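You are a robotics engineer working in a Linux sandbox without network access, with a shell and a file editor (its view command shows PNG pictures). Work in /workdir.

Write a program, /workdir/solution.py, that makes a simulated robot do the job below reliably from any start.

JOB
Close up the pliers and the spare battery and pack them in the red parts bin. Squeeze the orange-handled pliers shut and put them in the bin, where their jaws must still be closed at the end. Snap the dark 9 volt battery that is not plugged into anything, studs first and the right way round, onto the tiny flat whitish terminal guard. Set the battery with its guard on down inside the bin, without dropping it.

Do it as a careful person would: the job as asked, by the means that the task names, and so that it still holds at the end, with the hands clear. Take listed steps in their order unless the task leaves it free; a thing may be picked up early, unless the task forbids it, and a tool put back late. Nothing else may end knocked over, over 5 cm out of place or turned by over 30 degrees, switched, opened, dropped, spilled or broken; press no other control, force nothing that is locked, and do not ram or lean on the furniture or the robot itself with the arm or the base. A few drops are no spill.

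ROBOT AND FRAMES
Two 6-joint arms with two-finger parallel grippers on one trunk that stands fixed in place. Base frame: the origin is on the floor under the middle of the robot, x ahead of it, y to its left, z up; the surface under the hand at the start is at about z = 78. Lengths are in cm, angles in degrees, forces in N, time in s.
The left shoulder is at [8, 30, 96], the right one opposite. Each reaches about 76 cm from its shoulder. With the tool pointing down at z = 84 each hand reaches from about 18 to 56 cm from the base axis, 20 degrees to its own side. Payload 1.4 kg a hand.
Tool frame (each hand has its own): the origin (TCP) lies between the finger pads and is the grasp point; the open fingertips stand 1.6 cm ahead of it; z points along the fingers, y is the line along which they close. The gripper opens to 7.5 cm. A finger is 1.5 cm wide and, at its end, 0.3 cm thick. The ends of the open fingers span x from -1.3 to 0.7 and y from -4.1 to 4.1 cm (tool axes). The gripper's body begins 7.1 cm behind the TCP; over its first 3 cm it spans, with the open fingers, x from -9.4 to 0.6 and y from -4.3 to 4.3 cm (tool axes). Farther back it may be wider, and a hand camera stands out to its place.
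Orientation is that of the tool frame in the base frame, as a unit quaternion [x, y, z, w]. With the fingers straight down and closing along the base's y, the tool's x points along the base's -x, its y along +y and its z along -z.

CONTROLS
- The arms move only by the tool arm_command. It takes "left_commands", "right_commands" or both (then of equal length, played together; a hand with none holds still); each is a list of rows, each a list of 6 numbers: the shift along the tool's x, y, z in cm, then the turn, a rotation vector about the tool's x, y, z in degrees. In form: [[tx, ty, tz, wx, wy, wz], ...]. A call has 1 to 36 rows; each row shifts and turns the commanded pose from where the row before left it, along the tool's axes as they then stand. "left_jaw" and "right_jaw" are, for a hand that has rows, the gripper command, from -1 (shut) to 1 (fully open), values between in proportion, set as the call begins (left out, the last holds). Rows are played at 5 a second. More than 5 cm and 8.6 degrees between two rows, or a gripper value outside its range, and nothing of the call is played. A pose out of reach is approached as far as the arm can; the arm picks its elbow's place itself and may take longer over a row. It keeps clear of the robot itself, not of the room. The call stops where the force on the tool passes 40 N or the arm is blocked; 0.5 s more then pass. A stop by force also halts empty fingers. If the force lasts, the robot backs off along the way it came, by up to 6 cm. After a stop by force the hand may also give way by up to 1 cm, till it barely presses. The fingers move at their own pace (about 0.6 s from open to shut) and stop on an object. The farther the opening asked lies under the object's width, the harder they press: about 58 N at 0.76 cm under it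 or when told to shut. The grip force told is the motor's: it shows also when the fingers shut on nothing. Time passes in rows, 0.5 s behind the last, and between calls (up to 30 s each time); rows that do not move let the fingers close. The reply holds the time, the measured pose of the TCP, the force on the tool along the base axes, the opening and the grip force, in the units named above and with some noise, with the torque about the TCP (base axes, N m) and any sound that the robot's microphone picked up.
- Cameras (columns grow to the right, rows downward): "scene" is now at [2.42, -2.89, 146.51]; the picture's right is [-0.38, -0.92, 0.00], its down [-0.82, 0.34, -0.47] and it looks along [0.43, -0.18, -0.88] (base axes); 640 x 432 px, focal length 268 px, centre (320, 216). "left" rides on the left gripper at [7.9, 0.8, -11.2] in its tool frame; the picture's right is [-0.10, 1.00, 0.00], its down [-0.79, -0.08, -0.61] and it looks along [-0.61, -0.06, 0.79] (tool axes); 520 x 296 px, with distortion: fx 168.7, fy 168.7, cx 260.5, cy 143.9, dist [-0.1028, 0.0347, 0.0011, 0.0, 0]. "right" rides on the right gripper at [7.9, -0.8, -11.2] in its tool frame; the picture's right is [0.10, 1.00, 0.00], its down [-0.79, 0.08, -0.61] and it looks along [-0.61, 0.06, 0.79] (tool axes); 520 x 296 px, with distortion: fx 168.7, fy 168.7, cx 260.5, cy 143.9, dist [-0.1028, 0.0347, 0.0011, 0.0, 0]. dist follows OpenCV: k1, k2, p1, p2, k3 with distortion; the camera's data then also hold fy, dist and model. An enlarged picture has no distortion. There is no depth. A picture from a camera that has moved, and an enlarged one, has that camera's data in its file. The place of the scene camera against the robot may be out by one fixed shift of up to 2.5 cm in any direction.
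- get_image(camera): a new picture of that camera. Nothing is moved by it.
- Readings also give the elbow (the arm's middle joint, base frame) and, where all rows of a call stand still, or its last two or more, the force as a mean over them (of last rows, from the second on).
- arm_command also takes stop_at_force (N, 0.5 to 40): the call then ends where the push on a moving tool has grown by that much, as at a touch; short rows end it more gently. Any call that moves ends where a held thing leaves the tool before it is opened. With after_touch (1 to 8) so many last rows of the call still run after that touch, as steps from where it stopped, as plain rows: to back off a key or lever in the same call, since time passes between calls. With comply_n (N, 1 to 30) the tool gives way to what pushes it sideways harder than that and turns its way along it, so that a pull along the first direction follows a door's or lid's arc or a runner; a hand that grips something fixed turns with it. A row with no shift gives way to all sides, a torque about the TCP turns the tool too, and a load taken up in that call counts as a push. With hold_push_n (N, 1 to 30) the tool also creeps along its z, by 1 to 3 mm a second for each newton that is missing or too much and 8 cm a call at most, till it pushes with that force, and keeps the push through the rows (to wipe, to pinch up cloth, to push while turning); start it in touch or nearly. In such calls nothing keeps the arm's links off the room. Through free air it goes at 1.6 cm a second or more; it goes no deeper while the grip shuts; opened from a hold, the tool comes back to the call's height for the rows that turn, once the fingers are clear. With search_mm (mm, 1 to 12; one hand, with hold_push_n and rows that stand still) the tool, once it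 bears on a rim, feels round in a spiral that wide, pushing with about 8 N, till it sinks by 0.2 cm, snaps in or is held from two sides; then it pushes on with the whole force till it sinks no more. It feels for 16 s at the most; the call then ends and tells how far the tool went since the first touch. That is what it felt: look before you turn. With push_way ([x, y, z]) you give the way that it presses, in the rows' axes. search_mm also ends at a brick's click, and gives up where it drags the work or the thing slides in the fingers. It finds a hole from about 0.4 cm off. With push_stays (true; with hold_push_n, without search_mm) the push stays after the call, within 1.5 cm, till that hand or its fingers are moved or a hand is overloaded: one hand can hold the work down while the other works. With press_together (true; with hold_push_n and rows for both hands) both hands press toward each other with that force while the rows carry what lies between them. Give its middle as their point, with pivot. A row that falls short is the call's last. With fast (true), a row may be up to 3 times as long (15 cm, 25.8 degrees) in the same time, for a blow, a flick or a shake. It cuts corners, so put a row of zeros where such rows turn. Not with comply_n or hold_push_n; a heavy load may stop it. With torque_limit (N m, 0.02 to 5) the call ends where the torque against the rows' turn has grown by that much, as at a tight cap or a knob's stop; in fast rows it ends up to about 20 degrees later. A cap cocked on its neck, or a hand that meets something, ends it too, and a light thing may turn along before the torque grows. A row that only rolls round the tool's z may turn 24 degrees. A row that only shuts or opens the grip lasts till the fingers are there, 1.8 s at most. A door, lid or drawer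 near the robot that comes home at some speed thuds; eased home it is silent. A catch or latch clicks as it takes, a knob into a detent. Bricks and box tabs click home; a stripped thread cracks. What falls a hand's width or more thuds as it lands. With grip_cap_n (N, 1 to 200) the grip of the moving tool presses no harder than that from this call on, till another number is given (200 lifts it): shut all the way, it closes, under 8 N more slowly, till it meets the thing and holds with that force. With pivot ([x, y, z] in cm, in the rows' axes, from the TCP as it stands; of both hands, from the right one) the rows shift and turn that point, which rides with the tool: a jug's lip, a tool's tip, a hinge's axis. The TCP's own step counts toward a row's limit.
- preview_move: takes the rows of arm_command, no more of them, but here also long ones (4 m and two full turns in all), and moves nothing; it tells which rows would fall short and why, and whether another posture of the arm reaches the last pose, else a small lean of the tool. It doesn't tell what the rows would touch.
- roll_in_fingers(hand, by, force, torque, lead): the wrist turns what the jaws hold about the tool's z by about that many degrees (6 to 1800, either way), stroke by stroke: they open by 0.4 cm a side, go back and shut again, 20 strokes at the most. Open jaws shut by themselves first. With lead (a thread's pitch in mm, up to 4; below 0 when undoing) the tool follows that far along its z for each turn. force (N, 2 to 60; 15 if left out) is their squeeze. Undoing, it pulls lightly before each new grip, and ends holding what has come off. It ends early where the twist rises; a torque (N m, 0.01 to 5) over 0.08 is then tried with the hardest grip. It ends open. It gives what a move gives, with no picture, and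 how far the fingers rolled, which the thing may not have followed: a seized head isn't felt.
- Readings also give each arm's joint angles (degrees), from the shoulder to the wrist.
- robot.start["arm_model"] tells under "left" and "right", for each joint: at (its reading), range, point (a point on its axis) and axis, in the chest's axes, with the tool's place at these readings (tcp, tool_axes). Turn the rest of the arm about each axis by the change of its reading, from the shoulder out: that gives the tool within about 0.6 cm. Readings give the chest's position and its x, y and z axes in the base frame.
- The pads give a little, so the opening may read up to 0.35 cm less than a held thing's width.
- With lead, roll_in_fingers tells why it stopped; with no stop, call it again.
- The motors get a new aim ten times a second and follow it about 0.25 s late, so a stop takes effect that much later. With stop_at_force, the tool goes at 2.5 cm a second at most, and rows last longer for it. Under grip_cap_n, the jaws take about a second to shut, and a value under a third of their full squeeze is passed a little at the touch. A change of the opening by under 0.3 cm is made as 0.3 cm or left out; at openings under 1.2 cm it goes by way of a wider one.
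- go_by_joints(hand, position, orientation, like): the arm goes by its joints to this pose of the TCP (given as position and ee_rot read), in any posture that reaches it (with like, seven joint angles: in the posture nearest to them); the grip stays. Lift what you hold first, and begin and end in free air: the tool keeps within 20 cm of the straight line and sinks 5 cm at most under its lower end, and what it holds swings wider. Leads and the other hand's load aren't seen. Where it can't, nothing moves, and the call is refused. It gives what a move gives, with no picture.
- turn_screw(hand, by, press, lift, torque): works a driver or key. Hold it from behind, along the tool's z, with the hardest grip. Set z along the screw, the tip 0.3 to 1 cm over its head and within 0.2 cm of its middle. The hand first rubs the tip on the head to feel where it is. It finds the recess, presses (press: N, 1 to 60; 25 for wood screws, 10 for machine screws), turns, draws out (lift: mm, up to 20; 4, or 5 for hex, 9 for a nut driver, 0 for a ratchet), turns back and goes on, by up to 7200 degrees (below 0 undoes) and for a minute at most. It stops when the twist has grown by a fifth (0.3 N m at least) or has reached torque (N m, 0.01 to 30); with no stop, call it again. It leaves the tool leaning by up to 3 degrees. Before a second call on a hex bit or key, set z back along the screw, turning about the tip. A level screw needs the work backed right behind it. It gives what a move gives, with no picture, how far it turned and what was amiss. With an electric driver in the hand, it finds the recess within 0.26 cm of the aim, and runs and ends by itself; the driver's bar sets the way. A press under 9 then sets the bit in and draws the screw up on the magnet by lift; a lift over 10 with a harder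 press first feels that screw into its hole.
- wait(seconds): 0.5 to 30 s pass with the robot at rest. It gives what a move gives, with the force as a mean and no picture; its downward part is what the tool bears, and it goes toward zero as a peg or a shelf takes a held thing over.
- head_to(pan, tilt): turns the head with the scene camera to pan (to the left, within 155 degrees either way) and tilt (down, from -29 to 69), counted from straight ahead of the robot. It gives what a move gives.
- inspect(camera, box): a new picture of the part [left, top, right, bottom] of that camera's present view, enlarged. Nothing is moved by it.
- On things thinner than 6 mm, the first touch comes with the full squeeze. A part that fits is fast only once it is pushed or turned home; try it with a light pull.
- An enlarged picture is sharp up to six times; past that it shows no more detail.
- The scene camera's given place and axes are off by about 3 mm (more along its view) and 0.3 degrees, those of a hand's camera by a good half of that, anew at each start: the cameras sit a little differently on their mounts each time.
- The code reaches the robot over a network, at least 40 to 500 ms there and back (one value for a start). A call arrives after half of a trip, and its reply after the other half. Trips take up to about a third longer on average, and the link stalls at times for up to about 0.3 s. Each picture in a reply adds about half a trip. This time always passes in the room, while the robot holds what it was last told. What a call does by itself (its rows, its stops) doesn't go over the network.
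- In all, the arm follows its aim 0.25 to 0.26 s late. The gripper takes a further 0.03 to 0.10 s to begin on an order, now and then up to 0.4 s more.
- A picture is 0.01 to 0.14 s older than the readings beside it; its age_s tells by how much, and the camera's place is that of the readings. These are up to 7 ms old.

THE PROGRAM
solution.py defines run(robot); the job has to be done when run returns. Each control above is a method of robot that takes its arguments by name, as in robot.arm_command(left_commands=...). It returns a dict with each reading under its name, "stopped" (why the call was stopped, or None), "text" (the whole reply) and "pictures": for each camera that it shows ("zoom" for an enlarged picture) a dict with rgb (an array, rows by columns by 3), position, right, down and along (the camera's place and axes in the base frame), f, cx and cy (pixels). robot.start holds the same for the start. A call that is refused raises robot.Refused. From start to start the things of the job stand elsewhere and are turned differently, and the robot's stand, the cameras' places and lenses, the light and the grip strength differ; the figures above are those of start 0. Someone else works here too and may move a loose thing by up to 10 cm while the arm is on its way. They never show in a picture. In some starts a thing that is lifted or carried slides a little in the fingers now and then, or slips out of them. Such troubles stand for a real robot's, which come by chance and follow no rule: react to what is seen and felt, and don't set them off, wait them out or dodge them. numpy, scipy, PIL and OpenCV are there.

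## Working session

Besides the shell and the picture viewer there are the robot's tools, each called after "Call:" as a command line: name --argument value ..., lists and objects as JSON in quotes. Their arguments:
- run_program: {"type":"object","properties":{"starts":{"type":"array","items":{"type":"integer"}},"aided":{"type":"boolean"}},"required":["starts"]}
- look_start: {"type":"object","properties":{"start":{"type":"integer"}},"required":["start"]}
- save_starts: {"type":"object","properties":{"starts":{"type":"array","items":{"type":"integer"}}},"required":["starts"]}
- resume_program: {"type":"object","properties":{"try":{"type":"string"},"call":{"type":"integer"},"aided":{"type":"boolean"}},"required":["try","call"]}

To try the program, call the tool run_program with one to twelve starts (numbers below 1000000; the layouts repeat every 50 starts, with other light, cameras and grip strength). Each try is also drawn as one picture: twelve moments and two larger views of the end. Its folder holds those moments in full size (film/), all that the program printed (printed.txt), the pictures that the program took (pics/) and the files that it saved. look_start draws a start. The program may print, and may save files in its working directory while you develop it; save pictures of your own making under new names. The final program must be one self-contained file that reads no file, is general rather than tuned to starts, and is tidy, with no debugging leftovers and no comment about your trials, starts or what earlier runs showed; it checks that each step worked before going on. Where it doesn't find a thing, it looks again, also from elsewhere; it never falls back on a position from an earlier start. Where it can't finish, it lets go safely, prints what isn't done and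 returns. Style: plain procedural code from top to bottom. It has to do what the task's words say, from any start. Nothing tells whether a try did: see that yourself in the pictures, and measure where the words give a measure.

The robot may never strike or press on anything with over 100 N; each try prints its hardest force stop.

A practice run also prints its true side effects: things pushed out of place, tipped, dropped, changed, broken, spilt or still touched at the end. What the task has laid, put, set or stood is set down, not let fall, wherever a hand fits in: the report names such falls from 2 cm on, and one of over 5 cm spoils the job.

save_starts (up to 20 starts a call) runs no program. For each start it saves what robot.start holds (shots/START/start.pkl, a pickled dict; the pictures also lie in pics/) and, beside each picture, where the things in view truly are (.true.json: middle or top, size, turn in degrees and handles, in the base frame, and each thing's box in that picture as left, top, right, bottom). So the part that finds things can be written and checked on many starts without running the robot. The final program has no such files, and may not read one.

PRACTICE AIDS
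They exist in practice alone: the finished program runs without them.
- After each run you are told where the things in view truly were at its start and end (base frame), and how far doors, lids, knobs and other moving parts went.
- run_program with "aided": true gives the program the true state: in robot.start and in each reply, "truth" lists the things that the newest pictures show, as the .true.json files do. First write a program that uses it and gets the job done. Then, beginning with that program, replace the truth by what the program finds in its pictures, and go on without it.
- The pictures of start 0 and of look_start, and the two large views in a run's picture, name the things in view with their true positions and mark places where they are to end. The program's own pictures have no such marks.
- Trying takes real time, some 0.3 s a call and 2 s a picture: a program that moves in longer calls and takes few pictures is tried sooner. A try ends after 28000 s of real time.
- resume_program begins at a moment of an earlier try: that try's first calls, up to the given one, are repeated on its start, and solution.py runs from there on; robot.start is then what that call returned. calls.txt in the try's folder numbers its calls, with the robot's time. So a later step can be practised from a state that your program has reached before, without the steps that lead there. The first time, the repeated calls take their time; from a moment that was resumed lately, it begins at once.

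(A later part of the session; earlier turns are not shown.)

```bash
cd /workdir; cat src/c_sight.py src/d_motion.py
```

```text
# ---------------------------------------------------------------- pictures

GRID = block(np.arange(12, 84, 0.25), np.arange(-60, 60, 0.25), (TABLE,)).reshape(288, 480, 3)
ON_TABLE = np.eye(3)
HALF_TURN = frame(axes=turn("z", 180))


def as_view(picture, correction):
    pose = frame(picture["position"], Rotation.from_matrix(np.c_[picture["right"], picture["down"], picture["along"]]).as_matrix())
    return {"rgb": picture["rgb"], "pose": correction @ pose, "f": picture["f"], "centre": np.array([picture["cx"], picture["cy"]])}


def project(view, points):
    local = (points - view["pose"][:3, 3]) @ view["pose"][:3, :3]
    return view["centre"] + view["f"] * local[..., :2] / np.maximum(local[..., 2:], 0.1)


def whole_view(camera):
    return cameras[camera] if camera == "scene" else dict(cameras[camera], pose=tool(camera) @ cameras[camera]["pose"])


def picture(camera, points, margin=0.0):
    """An enlarged picture of the part of the view in which the points lie, with so many cm around them."""
    whole = whole_view(camera)
    size = np.array(whole["rgb"].shape[1::-1])
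    pixels = np.clip(project(whole, points), 0, size)
    extent = np.ptp(pixels, axis=0) + 2 * margin * whole["f"] / norm(points - whole["pose"][:3, 3], axis=1).min()
    half = size / 2 * np.clip((extent / size).max(), 1 / 6, 1)
    middle = np.clip((pixels.min(0) + pixels.max(0)) / 2, half, size - half)
    box = [int(round(value)) for value in np.r_[middle - half, middle + half]]
    correction = frame((0, 0, state["head error"])) if camera == "scene" else tool(camera) @ inv(reading(camera))
    return dict(as_view(link["robot"].inspect(camera=camera, box=box)["pictures"]["zoom"], correction), camera=camera)


def picture_of(camera, name, margin):
    return picture(camera, apply(things[name], shape_of(name)["points"]), margin)


def pierced(eye, points, pose, planes, margin=0.0, beyond=False):
    """Whether the lines of sight to the points pass through a convex piece, before the points or also beyond them."""
    normals = planes[:, :3] @ pose[:3, :3].T
    outside = normals @ (eye - pose[:3, 3]) + planes[:, 3] - margin
    rates = (points - eye) @ normals.T + 1e-9
    crossings = -outside / rates
    enter, leave = np.where(rates < 0, crossings, 0).max(1), np.where(rates > 0, crossings, 9).min(1)
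    return np.maximum(enter, 0) < (leave if beyond else np.minimum(leave, 1 - 0.6 / norm(points - eye, axis=1)))


def in_sight(camera, points):
    """Whether a hand's camera shows the points, well clear of its own fingers and of the bin."""
    view = whole_view(camera)
    shown = (abs(project(view, points) / view["centre"] - 1) < 0.75).all(1)
    for pose, body, margin in ((tool(camera), hand_shape(camera, gap_of(camera)), 0.8), (things["bin"], bin_shape(), 3)):
        for part in body["pieces"][:5]:
            shown &= ~pierced(view["pose"][:3, 3], points, pose, part["planes"], margin)
    return shown


def outline(view, name, pose, body=None):
    """The points of a thing's outline that the view shows, the ways out of the outline there and their colour cues."""
    body = body or shape_of(name)
    eye = view["pose"][:3, 3]
    points, ways, first, second = (body["edges"] @ pose[:3, :3].T).transpose(1, 0, 2)
    points = points + pose[:3, 3]
    rays = points - eye
    out = np.cross(rays, ways)
    pixels = project(view, points)
    keep = ((rays * first).sum(1) * (rays * second).sum(1) < 0) & (norm(out, axis=1) > 0.3 * norm(rays, axis=1))
    keep &= (pixels > 4).all(1) & (pixels < np.array(view["rgb"].shape[1::-1]) - 5).all(1)
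    out = out[keep] * (np.sign((out * (first + second)).sum(1)) / (norm(out, axis=1) + 1e-9))[keep, None]
    points, cues = points[keep], body["cues"][keep].astype(int)
    hidden = np.any([pierced(eye, points + 0.05 * out, pose, part["planes"], beyond=True) for part in body["pieces"]], 0) & (cues != DARK)
    for other in set(things) - {name}:
        for part in shape_of(other)["pieces"]:
            hidden |= pierced(eye, points, things[other], part["planes"], 0.1, beyond=other != "bin" and name != "battery")
            if other == "bin" and name == "pliers":
                cues[(cues == GRIP) & pierced(eye, points, things[other], part["planes"], beyond=True)] = GRIP_ON_RED
    if view["camera"] != "scene":
        for part in hand_shape(view["camera"], gap_of(view["camera"]))["pieces"][:5]:
            hidden |= pierced(eye, points, tool(view["camera"]), part["planes"], 0.2, beyond=True)
    return points[~hidden], out[~hidden], cues[~hidden]


def across(view, out):
    """The outline's normals in the picture."""
    normals = out @ view["pose"][:3, :2]
    return normals / norm(normals, axis=1)[:, None]


def contrast(view, blur, pixels, normals, cues):
    """How much each point's cue falls from inside to outside, at each of its places in the picture."""
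    result = np.zeros(pixels.shape[:2], "f4")
    for cue in np.unique(cues):
        if cue == GREY_OR_DARK:
            some = cues == cue
            result[some] = np.maximum(*(contrast(view, blur, pixels[some], normals[some], np.full(some.sum(), either)) for either in (GREY, DARK)))
            continue
        if (cue, blur) not in view:
            smooth = cv2.GaussianBlur(view["rgb"] @ CUES[cue], (0, 0), blur)
            view[cue, blur] = np.dstack([cv2.Sobel(smooth, -1, way, 1 - way, ksize=1) for way in (1, 0)]) * (-1.25 * blur)
        slopes = cv2.remap(view[cue, blur], pixels[cues == cue].astype("f4"), None, cv2.INTER_LINEAR)
        result[cues == cue] = (slopes * normals[cues == cue, None]).sum(2)
    return result


def pixels_per_cm(view, name, pose):
    return view["f"] / norm(middle_of(name, pose) - view["pose"][:3, 3])


def search(view, name, poses, reach, axes=ON_TABLE):
    """Slides the thing from each of the poses along the first two axes. Gives how well its outline fits at best, and where."""
    scale = pixels_per_cm(view, name, poses[0])
    step = max(2 / scale, reach / 14)
    shifts = block(*[np.arange(-(reach // step), reach // step + 1) * step] * 2, (0,)) @ axes.T
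    best = -1, poses[0]
    for pose in poses:
        points, out, cues = outline(view, name, pose)
        if len(points) > 20:
            points, out, cues = (values[::len(points) // 70 + 1] for values in (points, out, cues))
            falls = contrast(view, min(round(step * scale), 8), project(view, points[:, None] + shifts), across(view, out), cues)
            scores = np.clip(falls, -0.03, 0.12).mean(0)
            if scores.max() > best[0]:
                best = scores.max(), moved(pose, shifts[scores.argmax()])
    return best


def fit(view, name, pose, spread, prior=None, axes=ON_TABLE, about=None):
    """Pulls the outline onto the picture's edges. Gives the share of it that then lies on an edge, and the pose.

    spread tells how far the pose may be from the prior along the axes and round them (about a point), in cm and degrees.
    """
    prior, stiffness = pose if prior is None else prior, np.array(spread, float) ** -2
    about = middle_of(name, prior) if about is None else about
    extent = min(shape_of(name)["size"] * pixels_per_cm(view, name, pose), 500)
    leeway = max(1.5, extent / 125)
    for span in np.geomspace(max(extent / 16, 6), 2 * leeway, 8):
        points, out, cues = outline(view, name, pose)
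        if len(points) < 25:
            return 0.0, pose
        normals, trials = across(view, out), np.linspace(-span, span, 41)
        falls = contrast(view, 1.2 if span < 10 else 2, project(view, points)[:, None] + normals[:, None] * trials[:, None], normals, cues)
        best = (falls * (1 - 0.4 * (trials / span) ** 2)).argmax(1)
        peaks = falls[np.arange(len(points)), best]
        lobes = np.maximum(falls - 0.6 * peaks[:, None], 0) * (abs(trials - trials[best, None]) < 3)
        offsets = lobes @ trials / (lobes.sum(1) + 1e-9)
        middle = apply(pose @ inv(prior), about)
        gains = view["f"] / ((points - view["pose"][:3, 3]) @ view["pose"][:3, 2]) / norm(out @ view["pose"][:3, :2], axis=1)
        effects = gains[:, None] * np.c_[out @ axes, np.radians(np.cross(points - middle, out) @ axes)]
        away = np.r_[(middle - about) @ axes, difference(prior, pose)[1] @ axes]
        change, noise = np.zeros(6), span / 4
        for _ in range(6):
            weights = np.clip(peaks / 0.1, 0, 1) ** 2 / (1 + ((offsets - effects @ change) / noise) ** 2) ** 2 / noise ** 2 / 4
            change = np.linalg.solve(effects.T * weights @ effects + np.diag(stiffness), effects.T * weights @ offsets - stiffness * away)
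        pose = moved(turned(pose, rotation(axes @ change[3:]), middle), axes @ change[:3])
    return np.mean((abs(offsets - effects @ change) < leeway) & (peaks > 0.03)), pose


def spun(name, pose, angles, axis=(0, 0, 1)):
    return [turned(pose, rotation(np.multiply(axis, angle)), middle_of(name, pose)) for angle in angles]


# ---------------------------------------------------------------- finding the things

def from_above(view, height):
    """Maps over the table's grid, at that height, of where the view shows each colour."""
    rgb = cv2.remap(view["rgb"], project(view, GRID + (0, 0, height)).astype("f4"), None, cv2.INTER_LINEAR) + 6.0
    red, green, blue = rgb.transpose(2, 0, 1)
    wood = np.median(rgb[(red > 1.15 * green) & (red < 1.9 * green) & (green > 1.35 * blue)], axis=0)
    shown = rgb.sum(2) > 18
    red, green, blue = np.log(rgb / wood).transpose(2, 0, 1)
    warm, cool = red - green, blue - green
    return {"wood": (abs(warm) < 0.25) & (cool < 0.4) & (red > -0.8), "bin": warm > 0.3,
            "pliers": (warm > 0.3) & (cool < 0.4) & (red > 0), "battery": (red < -0.75) & (warm < 0.25) & shown,
            "guard": (blue > 0.55) & (cool > 0.4) & (warm < 0)}


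def blurred(mask, cm):
    return cv2.GaussianBlur(mask.astype("f4"), (0, 0), cm * 4)


def likely_places(view, name):
    """Places where the view shows a patch of the thing's colour and size that is no other known thing, the likeliest first."""
    height, size = {"bin": (6, 6), "pliers": (1, 4), "battery": (2.3, 1), "guard": (0.3, 0.8)}[name]
    colours = from_above(view, height)
    score = blurred(colours[name], size)
    if name in ("battery", "guard"):
        score -= 1.5 * blurred(~colours["wood"] & ~colours["bin"], 3)
    peaks = (score == cv2.dilate(score, np.ones((8 * int(size + 1) + 1,) * 2))) & (score > 0.03)
    places = GRID[peaks][np.argsort(GRID[peaks][:, 0] / 200 - score[peaks])]
    known = [(things[other], shape_of(other)) for other in set(things) - {"bin"}]
    for pose, body in known + [(tool(hand), hand_shape(hand, gap_of(hand))) for hand in SIDE if name != "bin"]:
        for part in body["pieces"][:5 if body["size"] > 25 else None]:
            places = places[~pierced(view["pose"][:3, 3], places + (0, 0, height), pose, part["planes"], 0.5, beyond=True)]
    return places[:3]


def fit_opening(view, pose, spread):
    """Fits the pliers with openings near the one believed, and keeps the best."""
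    trials = []
    for state["opening"] in range(max(state["opening"] - 6, 0), min(state["opening"] + 6, PLIERS_OPEN) + 1, 3):
        trials.append((*fit(view, "pliers", pose, spread), state["opening"]))
    share, pose, state["opening"] = max(trials, key=lambda trial: trial[0] - trial[2] / 300)
    return share, pose


def find(view, name):
    """Looks closely at the likely places for a thing, and keeps its pose if its outline fits at one of them."""
    things.pop(name, None)
    forms = [(state["opening"], state["face"], side) for side in ((0, 0), (90, 0), (0, 90), (180, 0))[:4 if name == "battery" else 1]]
    if name == "pliers":
        forms = [(opening, face, (0, 0)) for opening in (PLIERS_OPEN, PLIERS_OPEN // 2, 0) for face in (1, -1)]
    for place in likely_places(view, name):
        reach = {"bin": 5, "pliers": 5, "battery": 2, "guard": 1}[name]
        close = picture(view["camera"], place + block((0,), (0,), (0, 9 if name == "bin" else 2)), shape_of(name)["size"] / 2 + reach)
        trials = []
        for state["opening"], state["face"], side in forms:
            pose = levelled(name, frame(place, turn("xy", side)) @ frame(-shape_of(name)["middle"]))
            angles = range(-180, 0 if reach < 5 and 90 not in side else 180, 10 if reach < 5 else 6)
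            pose = search(close, name, spun(name, pose, angles), reach)[1]
            trials.append((*fit(close, name, pose, (3, 3, 1.5 if name == "bin" else 0.3, 0.5, 0.5, 8)), state["opening"], state["face"]))
        share, pose, state["opening"], state["face"] = max(trials, key=lambda trial: trial[0])
        if name == "pliers":
            share, pose = fit_opening(close, pose, (1, 1, 0.3, 0.5, 0.5, 4))
        if share > 0.6:
            if name == "bin" and view["camera"] == "scene":
                state["head error"] += TABLE - pose[2, 3]
            things[name] = levelled(name, pose)
            if name == "guard":
                find_ring(close)
            return


def face_on(view, pose, height, half=(1.3, 0.7)):
    """The brightness over a thing's face at that height of its frame, 20 cells to the cm, with its x along the rows."""
    cells = block(np.linspace(-half[0], half[0], round(40 * half[0]) + 1), np.linspace(-half[1], half[1], round(40 * half[1]) + 1), (height,))
    pixels = project(view, apply(pose, cells)).astype("f4").reshape(round(40 * half[0]) + 1, -1, 2)
    return cv2.remap(view["rgb"].mean(2, dtype="f4"), pixels, None, cv2.INTER_LINEAR)


def find_ring(view):
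    """Turns the guard's frame so that its ring, which casts more shade than its small stud, lies toward +x."""
    face = face_on(view, things["guard"], GUARD_TOP + 0.1)
    shade = np.maximum(np.median(face) - face, 0) ** 2
    if shade[:len(face) // 2].sum() > shade[len(face) // 2:].sum():
        things["guard"] = things["guard"] @ HALF_TURN


def read_studs(view):
    """How much the carried battery's end looks as believed, with its small stud toward +x, and how much the other way round."""
    face = np.sqrt(face_on(view, things["battery"], 0.05, (4.5, 4.5)))
    radii = np.hypot(*np.mgrid[-11:12, -11:12]) / 20
    patterns = [cv2.GaussianBlur(((radii >= inner) & (radii < outer)).astype("f4"), (0, 0), 1) for inner, outer in ((0.32, 0.44), (0, 0.29))]
    ring, stud = (cv2.dilate(cv2.matchTemplate(face, pattern, cv2.TM_CCOEFF_NORMED), np.ones((5, 5))) for pattern in patterns)
    return np.minimum(ring[:-25], stud[25:]).max(), np.minimum(stud[:-25], ring[25:]).max()


def map_free_table(view):
    """Keeps, for each place on the grid, how far it is from the table's edge and from all that is not part of the job."""
    wood = cv2.morphologyEx(from_above(view, 0)["wood"].astype("u1"), cv2.MORPH_OPEN, np.ones((9, 9)))
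    top = cv2.fillConvexPoly(np.zeros_like(wood), cv2.convexHull(cv2.findNonZero(wood)), 1)
    free = cv2.morphologyEx(wood, cv2.MORPH_CLOSE, np.ones((3, 3))).ravel() > 0
    for name in set(things) - {"bin"}:
        for part in shape_of(name)["pieces"]:
            free[~free] = pierced(view["pose"][:3, 3], GRID.reshape(-1, 3)[~free], things[name], part["planes"], 1.5, beyond=True)
    state["free"] = cv2.distanceTransform(free.reshape(top.shape) * top, cv2.DIST_L2, 5) / 4


# ---------------------------------------------------------------- moving

STIFFNESS = np.array([80, 80, 80, 12, 10, 10])      # of the joints, N m per radian
FIRM = 33           # N, the hardest push


def note(reply):
    link.update(reply)
    if held:
        things[held["name"]] = tool(held["hand"]) @ held["pose"]
    if "snap" in str(reply.get("heard")) and held.get("name") == "battery":
        state["guarded"] = True


def apart(pose, other):
    """How far apart poses are, in cm, with 2.5 degrees counted as a cm."""
    shift, angle = difference(pose, other)
    return np.maximum(norm(shift, axis=-1), norm(angle, axis=-1) / 2.5)


def setting_out(hand):
    """Where the hand is, leaving out that part of its lag which only large turns of the joints would make good."""
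    def lag(poses):
        return np.concatenate(difference(as_seen(hand, wanted[hand]), poses), -1) * (1, 1, 1, 0.25, 0.25, 0.25)

    q = joints(hand, as_seen(hand, wanted[hand]))[0]
    effects = lag(tool_poses(hand, q + np.eye(6))) - lag(tool_poses(hand, q))
    return as_read(hand, tool_poses(hand, q + np.linalg.solve(effects @ effects.T + 0.007 * np.eye(6), effects @ lag(tool(hand))))[0])


def strain(hand):
    return aim[hand][:3, 3] - reading(hand)[:3, 3]


def command(hand, poses):
    """Moves the hand's aim by the steps from where the hand is through the poses."""
    way = [setting_out(hand)]
    for pose in as_read(hand, tool_poses(hand, joints(hand, poses)[0])):
        count = int(apart(way[-1], pose) / 3) + 1
        way += list(between(way[-1], pose, np.arange(1, count + 1) / count))
    wanted[hand] = way[-1]
    play(hand, np.array(way))


def play(hand, way):
    """Moves the hand's aim by the steps between the poses."""
    steps = inv(way[:-1]) @ way[1:]
    note(link["robot"].arm_command(**{hand + "_commands": np.c_[steps[:, :3, 3], rotation_vector(steps[:, :3, :3])].tolist()}))
    aim[hand] = aim[hand] @ inv(way[0]) @ way[-1]
    if link["stopped"]:
        aim[hand] = wanted[hand] = reading(hand)
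    if held.get("hand") == hand and gap_of(hand) < held["gap"] - 1:
        name = held["name"]
        held.clear()
        raise Trouble(f"the {name} slipped out of the fingers")
    if link["stopped"]:
        raise Trouble(link["stopped"])


def set_gap(hand, gap, force=200):
    note(link["robot"].arm_command(**{hand + "_commands": [[0.0] * 6], hand + "_jaw": 2 * gap / FULL_GAP - 1}, grip_cap_n=force))
    note(link["robot"].wait(seconds=0.5))


def follow(hand, path, carefully, watch=False):
    """Goes along a path, watching the bin if told so; carefully, in short steps and no further if the hand is held up."""
    length = np.r_[0, np.cumsum(apart(path[:-1], path[1:]))]
    step, rows = (0.6, 2) if carefully else (2, 7)
    marks = path[np.searchsorted(length, np.linspace(0, length[-1], int(length[-1] / step) + 2)[1:] - 1e-6)]
    before = strain(hand)
    for count, first in enumerate(range(0, len(marks), rows)):
        command(hand, marks[first:first + rows])
        if carefully and norm(strain(hand) - before) > 3:
            command(hand, moved(tool(hand), before - strain(hand)))
            raise Trouble(f"the {hand} hand was held up")
        if watch and (count % 3 == 2 or not carefully):
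            sight_bin(hand, 1.0 if carefully else 2.5)


def settle(hand, goal, tolerance=0.15):
    for _ in range(4):
        if apart(tool(hand), goal) > tolerance:
            command(hand, goal)


def rise(hand, height=HOVER):
    follow(hand, raised(tool(hand), np.linspace(0, height, 50)), carefully=True)


def lower(hand, goal, beyond=0.0):
    """Goes straight down to the goal, or so far beyond it, unless the hand meets something. Gives the least height over the goal."""
    free, limit = strain(hand)[2], 2.0
    while (height := tool(hand)[2, 3] - goal[2, 3]) > 0.07 - beyond:
        step = min(0.6 if height > 1.5 else 0.3, height + beyond)
        command(hand, raised(goal, height - step))
        if height - (tool(hand)[2, 3] - goal[2, 3]) > max(0.5 * step, 0.08):
            free, limit = strain(hand)[2], 0.8
        elif free - strain(hand)[2] > limit:
            height = tool(hand)[2, 3] - goal[2, 3]
            command(hand, raised(goal, height + 0.7 * (free - strain(hand)[2])))
            break
    return height


def hop(hand, goal):
    """Lifts the hand and brings it down at a goal nearby, more finely than its joints can be set otherwise.

    The shoulder lifts alone till its play is taken up, or the wrist would drag what lies under the hand. All joints
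    then come in from one side and stop short; with their friction and play taken up, they follow the rest exactly.
    """
    up = joints(hand, raised(tool(hand), np.array([0, 0.6, 1.2])))[0]
    q, above = joints(hand, raised(goal, np.array([0, 2.2])))[0]
    bend = np.copysign(max(2 - abs(above[2] - q[2]), 0), above[2] - q[2])
    back = above - q + (-0.8, 0, bend, -bend, 1.6, 1.6)
    way = np.vstack([up[0] + (up - up[0]) * (0, 1, 0, 0, 0, 0), q + np.outer((1, 1, 0.8, 0.6, 0.45, 0.35, 0.28, 0.25), back)])
    wanted[hand] = as_read(hand, goal)
    play(hand, as_read(hand, tool_poses(hand, way)))
    play(hand, as_read(hand, tool_poses(hand, q + np.outer((1, 0.75, 0.5, 0.3, 0.15, 0.05, 0), joints(hand, tool(hand))[0] - q))))


def press(hand, point):
    """Pushes straight down on a point that the hand bears on, harder and harder till the guard snaps on, and eases off."""
    q = joints(hand, tool(hand))[0]
    start = tool_poses(hand, q)[0]
    rises = apply(tool_poses(hand, q + np.eye(6)) @ inv(start), point)[:, 2] - point[2]
    aims = tool_poses(hand, q - np.outer(np.arange(60), np.degrees(np.degrees(rises) / 100 / STIFFNESS)))
    push = 0
    while not state["guarded"] and (more := min(int((FIRM - norm(link[hand + "_contact_force"])) * 0.6), 6, len(aims) - 1 - push)) > 0:
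        play(hand, aims[push:push + more + 1])
        push += more
    if push:
        play(hand, aims[np.linspace(push, 0, 12).round().astype(int)])


def travel(hand, goal):
    """Takes the hand to the goal. Before a tight last stretch it looks anew; it gives up there if its load has slid."""
    for last_stretch in (False, True):
        path, least = route(hand, goal)
        room = room_to_pass(hand, path[::10])
        if least < min(room[0], 0) - 0.5:
            raise Trouble(f"the {hand} hand has no free way")
        roomy = np.flatnonzero(room > 2) * 10
        start, end = (len(path), len(path)) if last_stretch or not len(roomy) else (roomy[0], roomy[-1] + 1)
        if start > 0:
            follow(hand, path[:start + 1], carefully=True, watch=start == len(path))
        if end > start + 1:
            follow(hand, path[start:end], carefully=False, watch=end < len(path))
        if end == len(path):
            break
        if held.get("hand") == hand and check_grip() > 0.6:
            return False
    settle(hand, goal, 0.4)
    return True


def park(*hands):
    for hand in hands:
        if apart(tool(hand), parked(hand)) > 4:
            travel(hand, parked(hand))
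```

```bash
cd /workdir; cat src/e_look.py; cat src/f_job.py
```

```text
# ---------------------------------------------------------------- looking

def correct(hand, change):
    """Sets the hand's readings right, so that what it saw at some pose comes to lie at change @ pose."""
    shift, angle = difference(reading(hand), change @ tool(hand))
    error[hand] = shift, rotation(angle)
    note({})


def sight_bin(hand, reach=2.5):
    """Sets the hand's readings right by the bin, if its camera shows enough of that. reach tells how far off they may be."""
    known = things["bin"]
    if len(outline(whole_view(hand), "bin", known)[0]) < 30 + 20 * min(reach, 3):
        return False
    view = picture_of(hand, "bin", reach)
    pose = search(view, "bin", spun("bin", known, np.arange(-2, 3) * reach * 0.6), reach)[1] if reach > 1 else known
    for _ in range(2):
        share, pose = fit(view, "bin", pose, reach * np.array((0.3, 0.3, 0.2, 0.6, 0.6, 0.6)), known, about=tool(hand)[:3, 3])
    if share > 0.6:
        correct(hand, known @ inv(pose))
    return share > 0.6


def look(hand, name, reach=2.5, moved_itself=True):
    """Finds a thing that lies before the hand's camera anew, and sets the hand's height and tilt right by it.

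    Where the thing is not taken to have moved, the rest of the difference is put down to the hand as well.
    """
    view = picture_of(hand, name, reach)
    pose = search(view, name, spun(name, things[name], (-10, -5, 0, 5, 10)), reach)[1]
    share, pose = fit(view, name, pose, (3, 3, 0.6, 0.2, 0.2, 10))
    if name == "pliers":
        share, pose = fit_opening(view, pose, (1, 1, 0.3, 0.1, 0.1, 4))
    if share < 0.55:
        raise Trouble(f"the {name} is not where it was")
    if moved_itself:
        things[name] = levelled(name, pose)
    correct(hand, things[name] @ inv(pose))
    return view


def check_grip():
    """Finds how the carried thing lies in the fingers. Gives how far it has slid."""
    name, hand, before = held["name"], held["hand"], held["pose"]
    view, axes = picture_of(hand, name, 1.0), tool(hand)[:3, [0, 2, 1]]
    spread = 0.5, 0.5, 0.2, 2, 2, 6
    share, pose = fit(view, name, things[name], (0.3, 0.3, 0.2, 1, 1, 1), axes=axes, about=tool(hand)[:3, 3])
    if share < 0.7:
        poses = [turned(things[name], rotation(axes[:, 2] * angle), tool(hand)[:3, 3]) for angle in range(-40, 41, 4)]
        again = fit(view, name, search(view, name, poses, 1.5, axes)[1], spread, axes=axes, about=tool(hand)[:3, 3])
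        if again[0] > share + 0.15:
            share, pose = again
    if share < 0.45:
        raise Trouble(f"the {name} cannot be seen in the fingers")
    held.update(pose=inv(tool(hand)) @ pose, gap=gap_of(hand))
    note({})
    return norm(apply(held["pose"], shape_of(name)["points"]) - apply(before, shape_of(name)["points"]), axis=1).max()


def misfit(height):
    """The shift and the turn that would bring the carried battery square over the guard, from so far above its studs."""
    hand = held["hand"]
    view = picture_of(hand, "battery", 1.2)
    battery = fit(view, "battery", things["battery"], (0.15, 0.15, 0.1, 0.7, 0.7, 0.7), axes=tool(hand)[:3, [0, 2, 1]])[1]
    held["pose"], things["battery"] = inv(tool(hand)) @ battery, battery
    table = lowest(battery, block((-0.7, 0.7), (-0.2, 0.2), (0,))) - height - STUDS_MEET
    guard = search(view, "guard", spun("guard", resting("guard", things["guard"], table), (-10, -5, 0, 5, 10)), 0.8)[1]
    share, guard = fit(view, "guard", guard, (1, 1, 0.01, 0.1, 0.1, 10))
    if share < 0.5:
        raise Trouble("the guard cannot be seen under the battery")
    things["guard"] = levelled("guard", guard)
    shift, angle = difference(battery, guard)
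    return shift * (1, 1, 0), angle * (0, 0, 1)


def check_guard():
    """Looks whether the guard hangs under the lifted battery or still lies on the table; a snap that was heard counts too."""
    view = picture(held["hand"], np.array([things[name][:3, 3] for name in ("battery", "guard")]), 2.5)
    heard, state["guarded"] = state["guarded"], False
    lying = fit(view, "guard", search(view, "guard", [things["guard"]], 1.0)[1], (0.5, 0.5, 0.3, 0.2, 0.2, 5))[0]
    hanging = fit(view, "guard", things["battery"] @ frame((0, 0, -GUARD_TOP)), (0.15, 0.15, 0.1, 1, 1, 2))[0]
    state["guarded"] = bool(hanging + 0.6 * heard > lying + 0.5)


def survey(*names):
    """Finds the bin and these things from the head, and whatever it misses from the hands."""
    park("left", "right")
    for name in names:
        things.pop(name, None)
    before = things.get("bin")
    view = picture("scene", GRID.reshape(-1, 3))
    for name in ("bin", *names):
        find(view, name)
    if "bin" not in things:
        raise Trouble("the bin cannot be found")
    for name in set(things) - {"bin", *names, held.get("name")}:
        things[name] = things["bin"] @ inv(before) @ things[name]
    for hand in SIDE:
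        sight_bin(hand, 6.0)
    for hand in SIDE:
        for name in [name for name in names if name not in things]:
            find(picture(hand, GRID.reshape(-1, 3)), name)
    map_free_table(picture("scene", GRID.reshape(-1, 3)))
    for name in set(names) - set(things):
        raise Trouble(f"the {name} cannot be found")


# ---------------------------------------------------------------- handling

SHUT = 3            # degrees of opening up to which the pliers count as shut


def close_round(name, hand, grip, width):
    """Brings the open fingers down round a thing and shuts them."""
    park(other_hand(hand))
    set_gap(hand, min(width + PLAY_TO_GRIP, FULL_GAP))
    travel(hand, raised(on_floor(things[name] @ grip), HOVER))
    look(hand, name, moved_itself=sight_bin(hand))
    if rooms(name, things[name][None], [(hand, grip, width, 0)])[0, 0] < -0.3:
        raise Trouble(f"the {name} lies where the {hand} hand has no room")
    settle(hand, raised(on_floor(things[name] @ grip), HOVER - 1))
    look(hand, name, 0.7)
    beyond = 0.8 if name == "guard" else 0
    if lower(hand, on_floor(things[name] @ grip), beyond) > 0.5 + beyond:
        rise(hand)
        raise Trouble(f"the fingers did not get down beside the {name}")
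    set_gap(hand, 0, 20 if name == "guard" else 200)


def open_and_rise(hand, play):
    held.clear()
    set_gap(hand, min(gap_of(hand) + play, FULL_GAP))
    rise(hand)


def pick_up(name, hand, grip, width):
    close_round(name, hand, grip, width)
    if not 1.2 < gap_of(hand) < width + 0.5:
        open_and_rise(hand, 2 * PLAY_TO_GRIP)
        raise Trouble(f"the fingers did not shut on the {name}")
    pose = inv(tool(hand)) @ things[name]
    pose = squared(pose, (0, 1, 0), apply(pose, grip[:3, 3]))
    held.update(name=name, hand=hand, gap=gap_of(hand), pose=moved(pose, apply(pose, grip[:3, 3]) * (0, -1, 0)))
    rise(hand)
    check_grip()


def set_down(goal):
    """Lowers the carried thing till it bears on what is under it, lets go and looks whether it has stayed."""
    name, hand = held["name"], held["hand"]
    settle(hand, raised(goal, HOVER) @ inv(held["pose"]))
    if abs(lower(hand, goal @ inv(held["pose"]), beyond=1.2)) > 1.15:
        rise(hand)
        raise Trouble(f"the {name} did not come down where it should")
    things[name] = levelled(name, things[name])
    open_and_rise(hand, PLAY_TO_LEAVE + 0.2 if in_bin(name, goal) else PLAY_TO_GRIP)
    look(hand, name, 1.5)


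def bring_over(name, goals, onto=None):
    """Carries a thing till it hangs over one of the goals, gripping it anew on the way where need be. Gives that goal."""
    for _ in range(12):
        hand, grip, width, goal, final = choose(name, goals(name), onto)
        if not held:
            pick_up(name, hand, grip, width)
        elif name == "battery" and not state["studs seen"]:
            look_at_studs()
        elif travel(hand, raised(goal, HOVER) @ grip) and check_grip() < 0.8:
            if final:
                return goal
            set_down(goal)
    raise Trouble(f"the {name} could not be brought into place")


def look_at_studs():
    """Turns the battery's studs toward the other hand's camera, and its frame so that the small stud lies toward +x."""
    hand, camera = held["hand"], other_hand(held["hand"])
    set_gap(camera, 1.5)
    places = GRID[::8, ::8][state["free"][::8, ::8] > 5]
    poses = frame(dice.choice(places, 20000) + np.outer(dice.uniform(5, 20, 20000), (0, 0, 1)), Rotation.random(20000, dice).as_matrix())
    rays = poses[:, :3, 3] - whole_view(camera)["pose"][:3, 3]
    facing = (rays * poses[:, :3, 2]).sum(1) / norm(rays, axis=1)
    q, slack = joints(hand, poses @ inv(held["pose"]))
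    cost = norm(rays, axis=1) / 20 - 4 * facing + poses[:, 2, 3] / 10 + abs(q - joints(hand, tool(hand))[0]).max(1) / 60
    good = np.flatnonzero((facing > 0.75) & (slack > 8) & (norm(rays, axis=1) > 25) & in_sight(camera, poses[:, :3, 3]))
    good = good[room_to_pass(hand, poses[good] @ inv(held["pose"])) > AMPLE]
    if not len(good):
        raise Trouble("the battery's studs cannot be turned toward a camera")
    travel(hand, poses[good[cost[good].argmin()]] @ inv(held["pose"]))
    check_grip()
    view = picture(camera, things["battery"][None, :3, 3], 4.5)
    set_gap(camera, FULL_GAP)
    state["studs seen"] = True


# ---------------------------------------------------------------- the job

def squeeze_pliers():
    grips = grips_of("jaws")
    worth = enough(rooms("pliers", things["pliers"][None], grips)[:, 0]) - [grip[3] for grip in grips]
    hand, grip, width, _ = grips[worth.argmax()]
    close_round("pliers", hand, grip, width)
    state["opening"] = 0
    open_and_rise(hand, PLAY_TO_GRIP)
    look(hand, "pliers", 1.5)
    if state["opening"] > SHUT:
        raise Trouble("the pliers did not shut")


def pack_pliers():
    if state["opening"] > SHUT:
        squeeze_pliers()
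    if held or not in_bin("pliers", things["pliers"]):
        set_down(bring_over("pliers", goals_in_bin))
    if state["opening"] > SHUT or not in_bin("pliers", things["pliers"]):
        raise Trouble("the pliers do not lie shut in the bin")


def seat_battery(tilt):
    """Sets the battery's studs square on the guard's, presses and lifts it again.

    It is lined up in the air, so as not to push the guard about. A touch shows by how much the view from there misleads.
    """
    hand = held["hand"]
    seated = frame((0, 0, STUDS_MEET), turn("xy", tilt)) @ inv(held["pose"])
    settle(hand, raised(things["guard"] @ seated, 2))
    look(hand, "guard", 0.7)
    goal = things["guard"] @ seated
    level, bias, clear = goal[2, 3], np.zeros(3), 0.8
    for _ in range(4):
        for _ in range(4):
            hop(hand, raised(goal, level + clear - goal[2, 3]))
            seen, angle = misfit(tool(hand)[2, 3] - level)
            goal = moved(turned(tool(hand), rotation(angle), things["battery"][:3, 3]), seen + bias)
            if norm(seen + bias) < 0.06 and norm(angle) < 3:
                break
        clear = 0.7 + lower(hand, raised(tool(hand), level - tool(hand)[2, 3]), beyond=1.0)
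        if state["guarded"] or norm(felt := misfit(0)[0]) < 0.12:
            press(hand, things["battery"][:3, 3])
            break
        goal, bias = moved(goal, felt - seen - bias), felt - seen
    hop(hand, raised(tool(hand), 1.5))
    rise(hand, HOVER - 1.5)


def make_room_for_snapping():
    """Moves the guard to a better place, where the battery could hardly be set onto it as it lies."""
    if held.get("name") == "battery" and ease_of_snapping(things["guard"][None])[0] < enough(1):
        set_down(bring_over("battery", goals_on_table))
    if held.get("name") == "guard" or not held and ease_of_snapping(things["guard"][None])[0] < ease_of_snapping(goals_on_table("guard")[0]).max() - 0.15:
        set_down(bring_over("guard", goals_for_guard))


def snap_battery():
    if state["guarded"]:
        return
    make_room_for_snapping()
    bring_over("battery", goals_on_guard, "guard")
    sight_bin(held["hand"])
    for tilt in ((0, 0), (0, 0), (5, 0), (-5, 0), (0, 5), (0, -5)):
        look(held["hand"], "guard")
        seat_battery(tilt)
        check_grip()
        check_guard()
        if state["guarded"]:
            del things["guard"]
            return
    raise Trouble("the battery does not snap onto the guard")


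def pack_battery():
    if held or not in_bin("battery", things["battery"]):
        set_down(bring_over("battery", goals_in_bin))


def begin(robot):
    link["robot"] = robot
    note(robot.start)
    state.update({"opening": PLIERS_OPEN, "face": 1, "guarded": False, "studs seen": False, "head error": 0.0})
    for hand in SIDE:
        error[hand], aim[hand], wanted[hand] = (np.zeros(3), np.eye(3)), reading(hand), reading(hand)
        cameras[hand] = dict(as_view(robot.start["pictures"][hand], inv(reading(hand))), camera=hand)
    note(robot.head_to(pan=0, tilt=57))
    cameras["scene"] = dict(as_view(robot.get_image(camera="scene")["pictures"]["scene"], np.eye(4)), camera="scene")


def run(robot):
    begin(robot)
    steps = [(pack_pliers, "pliers", "the pliers are not packed shut"), (snap_battery, "guard", "the guard is not on the battery"),
             (pack_battery, "battery", "the battery is not packed")]
    for _ in range(2):
        try:
            survey(*[name for name in ("pliers", "battery", "guard") if name in [step[1] for step in steps] and name != held.get("name")])
            while steps:
                steps[0][0]()
                steps.pop(0)
            break
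        except (Trouble, robot.Refused) as trouble:
            print(f"Trouble: {trouble}.")
    park("left", "right")
    print("Not done: " + "; ".join(step[2] for step in steps) + "." if steps else "Done.")
```

```bash
cd /workdir; cat dev.py x5.py lg.sh build.sh ed.py; ls; ls runs | tail -30
```

```text
# ================================================================ development hooks
import pickle as _pickle, time as _time, copy as _copy, builtins as _b, traceback as _tb
np.set_printoptions(precision=2, suppress=True, linewidth=190)
_LOG = open('log.txt', 'w'); _T = {}; _N = [0]; _C = {}
_NAMES = {'bin': 'red parts bin', 'battery': 'spare 9 volt battery', 'guard': 'battery terminal guard', 'pliers': 'orange combination pliers'}
def log(*a): _b.print(f"[{link.get('clock', 0):.0f}]", *a, file=_LOG, flush=True)
def print(*a): log('PRINT', *a); _b.print(*a)
def _yaw(X): return float(np.degrees(np.arctan2(X[1, 0], X[0, 0])))
def _d(X): return f"{X[:3, 3]} y{_yaw(X):.1f} t{np.degrees(np.arccos(np.clip(X[2, 2], -1, 1))):.1f}"
def _tr(n):
    t = _T.get(_NAMES[n], {}); s = f"{t.get('centre')} y{t.get('yaw')} t{t.get('tilt')}"
    if n == 'pliers' and 'pliers handle' in _T: s += f" pivot {_T['pliers handle'].get('pivot')} open {_T['pliers handle'].get('now')}"
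    return s
class _Robot:
    def __init__(s, r): s.r = r; s.start = r.start; s.Refused = r.Refused; s.see(r.start)
    def see(s, reply):
        for t in reply.get('truth', []): _T[t['name']] = t
        return reply
    def __getattr__(s, k):
        def call(**kw):
            t = _time.time(); r = s.see(getattr(s.r, k)(**kw)); _N[0] += 1
            _C.setdefault(k, []).append(_time.time() - t)
            odd = [l for l in r.get('text', '').split('\n') if not l.startswith(('left_', 'right_', 'clock', 'chest', 'head pan', 'truth')) and 'joints allow' not in l and 'stops so far' not in l and k != 'inspect']
            if odd: log('  text', _N[0], ' | '.join(odd)[:300])
            if r.get('stopped') or r.get('heard'): log('  !!', k, _N[0], r.get('stopped'), r.get('heard'))
            return r
        return call
_views = []
def _snapshot(view, tag):
    _views.append({'tag': tag, 'view': {k: v for k, v in view.items() if isinstance(k, str)}, 'things': _copy.deepcopy(things), 'state': {k: v for k, v in state.items() if k != 'free'},
                   'held': _copy.deepcopy(held), 'error': _copy.deepcopy(error), 'T': _copy.deepcopy({k: v for k, v in _T.items() if k in _NAMES.values() or k == 'pliers handle'}),
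                   'link': {k: v for k, v in link.items() if k not in ('robot', 'pictures', 'truth', 'arm_model')}, 'call': _N[0]})
_picture = picture
def picture(camera, points, margin=0.0):
    v = _picture(camera, points, margin); _snapshot(v, camera); v['n'] = len(_views) - 1
    return v
_fit = fit
def fit(view, name, pose, spread, prior=None, axes=ON_TABLE, about=None):
    share, out = _fit(view, name, pose, spread, prior, axes, about)
    if 'n' in view: _views[view['n']].setdefault('fits', []).append((name, share, out, state['opening'], state['guarded']))
    if view['camera'] != 'scene': log(f"   fit #{view.get('n')} {view['camera']} {name} {share:.2f} moved {difference(pose, out)[0]} {difference(pose, out)[1]}")
    return share, out
def _wrap(name, after=None, before=None):
    f = globals()[name]
    def g(*a, **k):
        if before: log(name, before(*a, **k))
        r = f(*a, **k)
        if after: log(name, '->', after(r, *a, **k))
        return r
    globals()[name] = g
_err = lambda h: f"err {error[h][0]} {rotation_vector(error[h][1])}"
_wrap('find', lambda r, v, n: f"{n} {_d(things[n]) if n in things else None} open {state['opening']} head {state['head error']:.2f} TRUE {_tr(n)}")
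_wrap('sight_bin', lambda r, h, *a: f"{h} {r} {_err(h)}")
_wrap('look', lambda r, h, n, *a, **k: f"{h} {n} {_d(things[n])} {_err(h)} TRUE {_tr(n)}")
_wrap('check_grip', lambda r: f"slid {r:.2f} gap {held['gap']} in tool {held['pose'][:3, 3]} now {_d(things[held['name']])} TRUE {_tr(held['name'])}")
_wrap('route', lambda r, h, g: f"{h} to {g[:3, 3]} q {joints(h, g)[0][0].round()} least {r[1]:.2f} top {r[0][:, 2, 3].max():.0f} call {_N[0]}")
_wrap('lower', lambda r, h, g, *a, **k: f"{h} height {r:.2f} off {difference(g, tool(h))[0]} {difference(g, tool(h))[1]} F {link[h + '_contact_force']}")
_wrap('set_gap', lambda r, h, g, *a, **k: f"{h} {g:.1f}: {gap_of(h)} force {link[h + '_gripper_force']}")
_wrap('choose', lambda r, n, *a, **k: f"{n} {r[0]} width {r[2]} grip z {r[1][:3, 2]} goal {_d(r[3])} final {r[4]}")
_wrap('misfit', lambda r, h: f"h {h:.2f} off {r[0][:2]} yaw {r[1][2]:.1f} F {link[held['hand'] + '_contact_force']} TRUE {_tr('battery')} {_tr('guard')}")
_wrap('press', lambda r, *a: f"{state['guarded']}")
_wrap('check_guard', lambda r: f"{state['guarded']} {[(f[0], round(f[1], 2)) for f in _views[-1]['fits']]}")
_play = play
def play(hand, way):
    try: _play(hand, way)
    finally:
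        if _V[0]: log(f"     c {tool(hand)[:3, 3]} r {difference(_V[1], tool(hand))[1]} F {link[hand + '_contact_force']} gap {gap_of(hand)} strain {strain(hand)} ")
_V = [0, None]
def _verbose(name):
    f = globals()[name]
    def g(h, goal, *a, **k):
        _V[:] = 1, goal if goal.ndim == 2 else tool(h); log(name, 'goal', _V[1][:3, 3])
        try: return f(h, goal, *a, **k)
        finally: _V[0] = 0
    globals()[name] = g
_verbose('press'); _verbose('lower')
_run = globals().get('run')
def run(robot):
    t0 = _time.time()
    try: (globals().get('experiment') or _run)(_Robot(robot))
    except Exception: log(_tb.format_exc()); _b.print(_tb.format_exc())
    finally:
        log('END calls', _N[0], 'real', round(_time.time() - t0), 'cpu', round(_time.process_time()), {k: (len(v), round(float(np.mean(v)), 2)) for k, v in _C.items()})
        for n in _NAMES: log('  truth', n, _tr(n))
        _pickle.dump(_views, open('views.pkl', 'wb'))
def experiment(robot):
    begin(robot)
    for _ in range(3):
        try:
            survey(*({'pliers','battery','guard'}-{held.get('name')}))
            snap_battery();break
        except Trouble as t:
            log('Trouble',t)
#!/bin/bash
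# lg.sh run from_time [to_time] [v]
grep -v "text [0-9]* [a-z]* joints allow" runs/$1/log.txt | awk -v a=$2 -v b=${3:-9999} '{t=substr($1,2)+0; if (t>=a && t<=b) print}' | { if [ "$4" = v ]; then cat; else grep -v "fit #\|     c \|lower goal\|sight_bin\|set_gap"; fi; } | sed 's/  */ /g' | cut -c1-${W:-210}
#!/bin/bash
# ./build.sh        -> p.py (the program) and solution.py (program + dev hooks [+ experiment file])
# ./build.sh final  -> solution.py = the program alone
cd /workdir; cat src/*.py > p.py
if [ "$1" = final ]; then cp p.py solution.py; else cat p.py dev.py $1 > solution.py; fi
import re
def sub(f,a,b):
    f='src/'+f+'.py' if '.' not in f else f
    s=open(f).read(); assert s.count(a)==1,(f,a,s.count(a)); open(f,'w').write(s.replace(a,b))
def func(f,name,new):
    f='src/'+f+'.py' if '.' not in f else f
    s=open(f).read(); m=re.search(r'^def '+name+r'\(.*?\n(?=\n\n|\Z)',s,re.S|re.M); assert m,name
    open(f,'w').write(s[:m.start()]+new.strip('\n')+'\n'+s[m.end():])
bak
build.sh
dev.py
e1.py
e2.py
e3.py
e4.py
e5.py
e6.py
e7.py
ed.py
err.pkl
fitbin0.py
kin.py
lg.sh
lib0.py
lib1.py
lib2.py
log.txt
mont.py
o1.txt
o2.txt
off.py
old
p.py
pics
runs
shots
show.py
solution.py
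src
start0
t1.py
t10.py
t11.py
t12.py
t13.py
t14.py
t15.py
t16.py
t17.py
t18.py
t19.py
t2.py
t20.py
t21.py
t22.py
t23.py
t24.py
t25.py
t26.py
t3.py
t4.py
t5.py
t6.py
t7.py
t8.py
t9.py
tab.py
top.py
v
views.py
vis.py
x1.py
x2.py
x3.py
x4.py
x5.py
018_start0
018_start12
018_start15
018_start7
018_start8
018_start9
019_start0
019_start1
019_start14
019_start22
019_start7
019_start8
020_start0
020_start14
020_start22
020_start23
020_start3
020_start39
021_start0
021_start22
021_start23
021_start3
021_start39
021_start6
022_start22
022_start29
022_start3
022_start39
022_start6
022_start7
```

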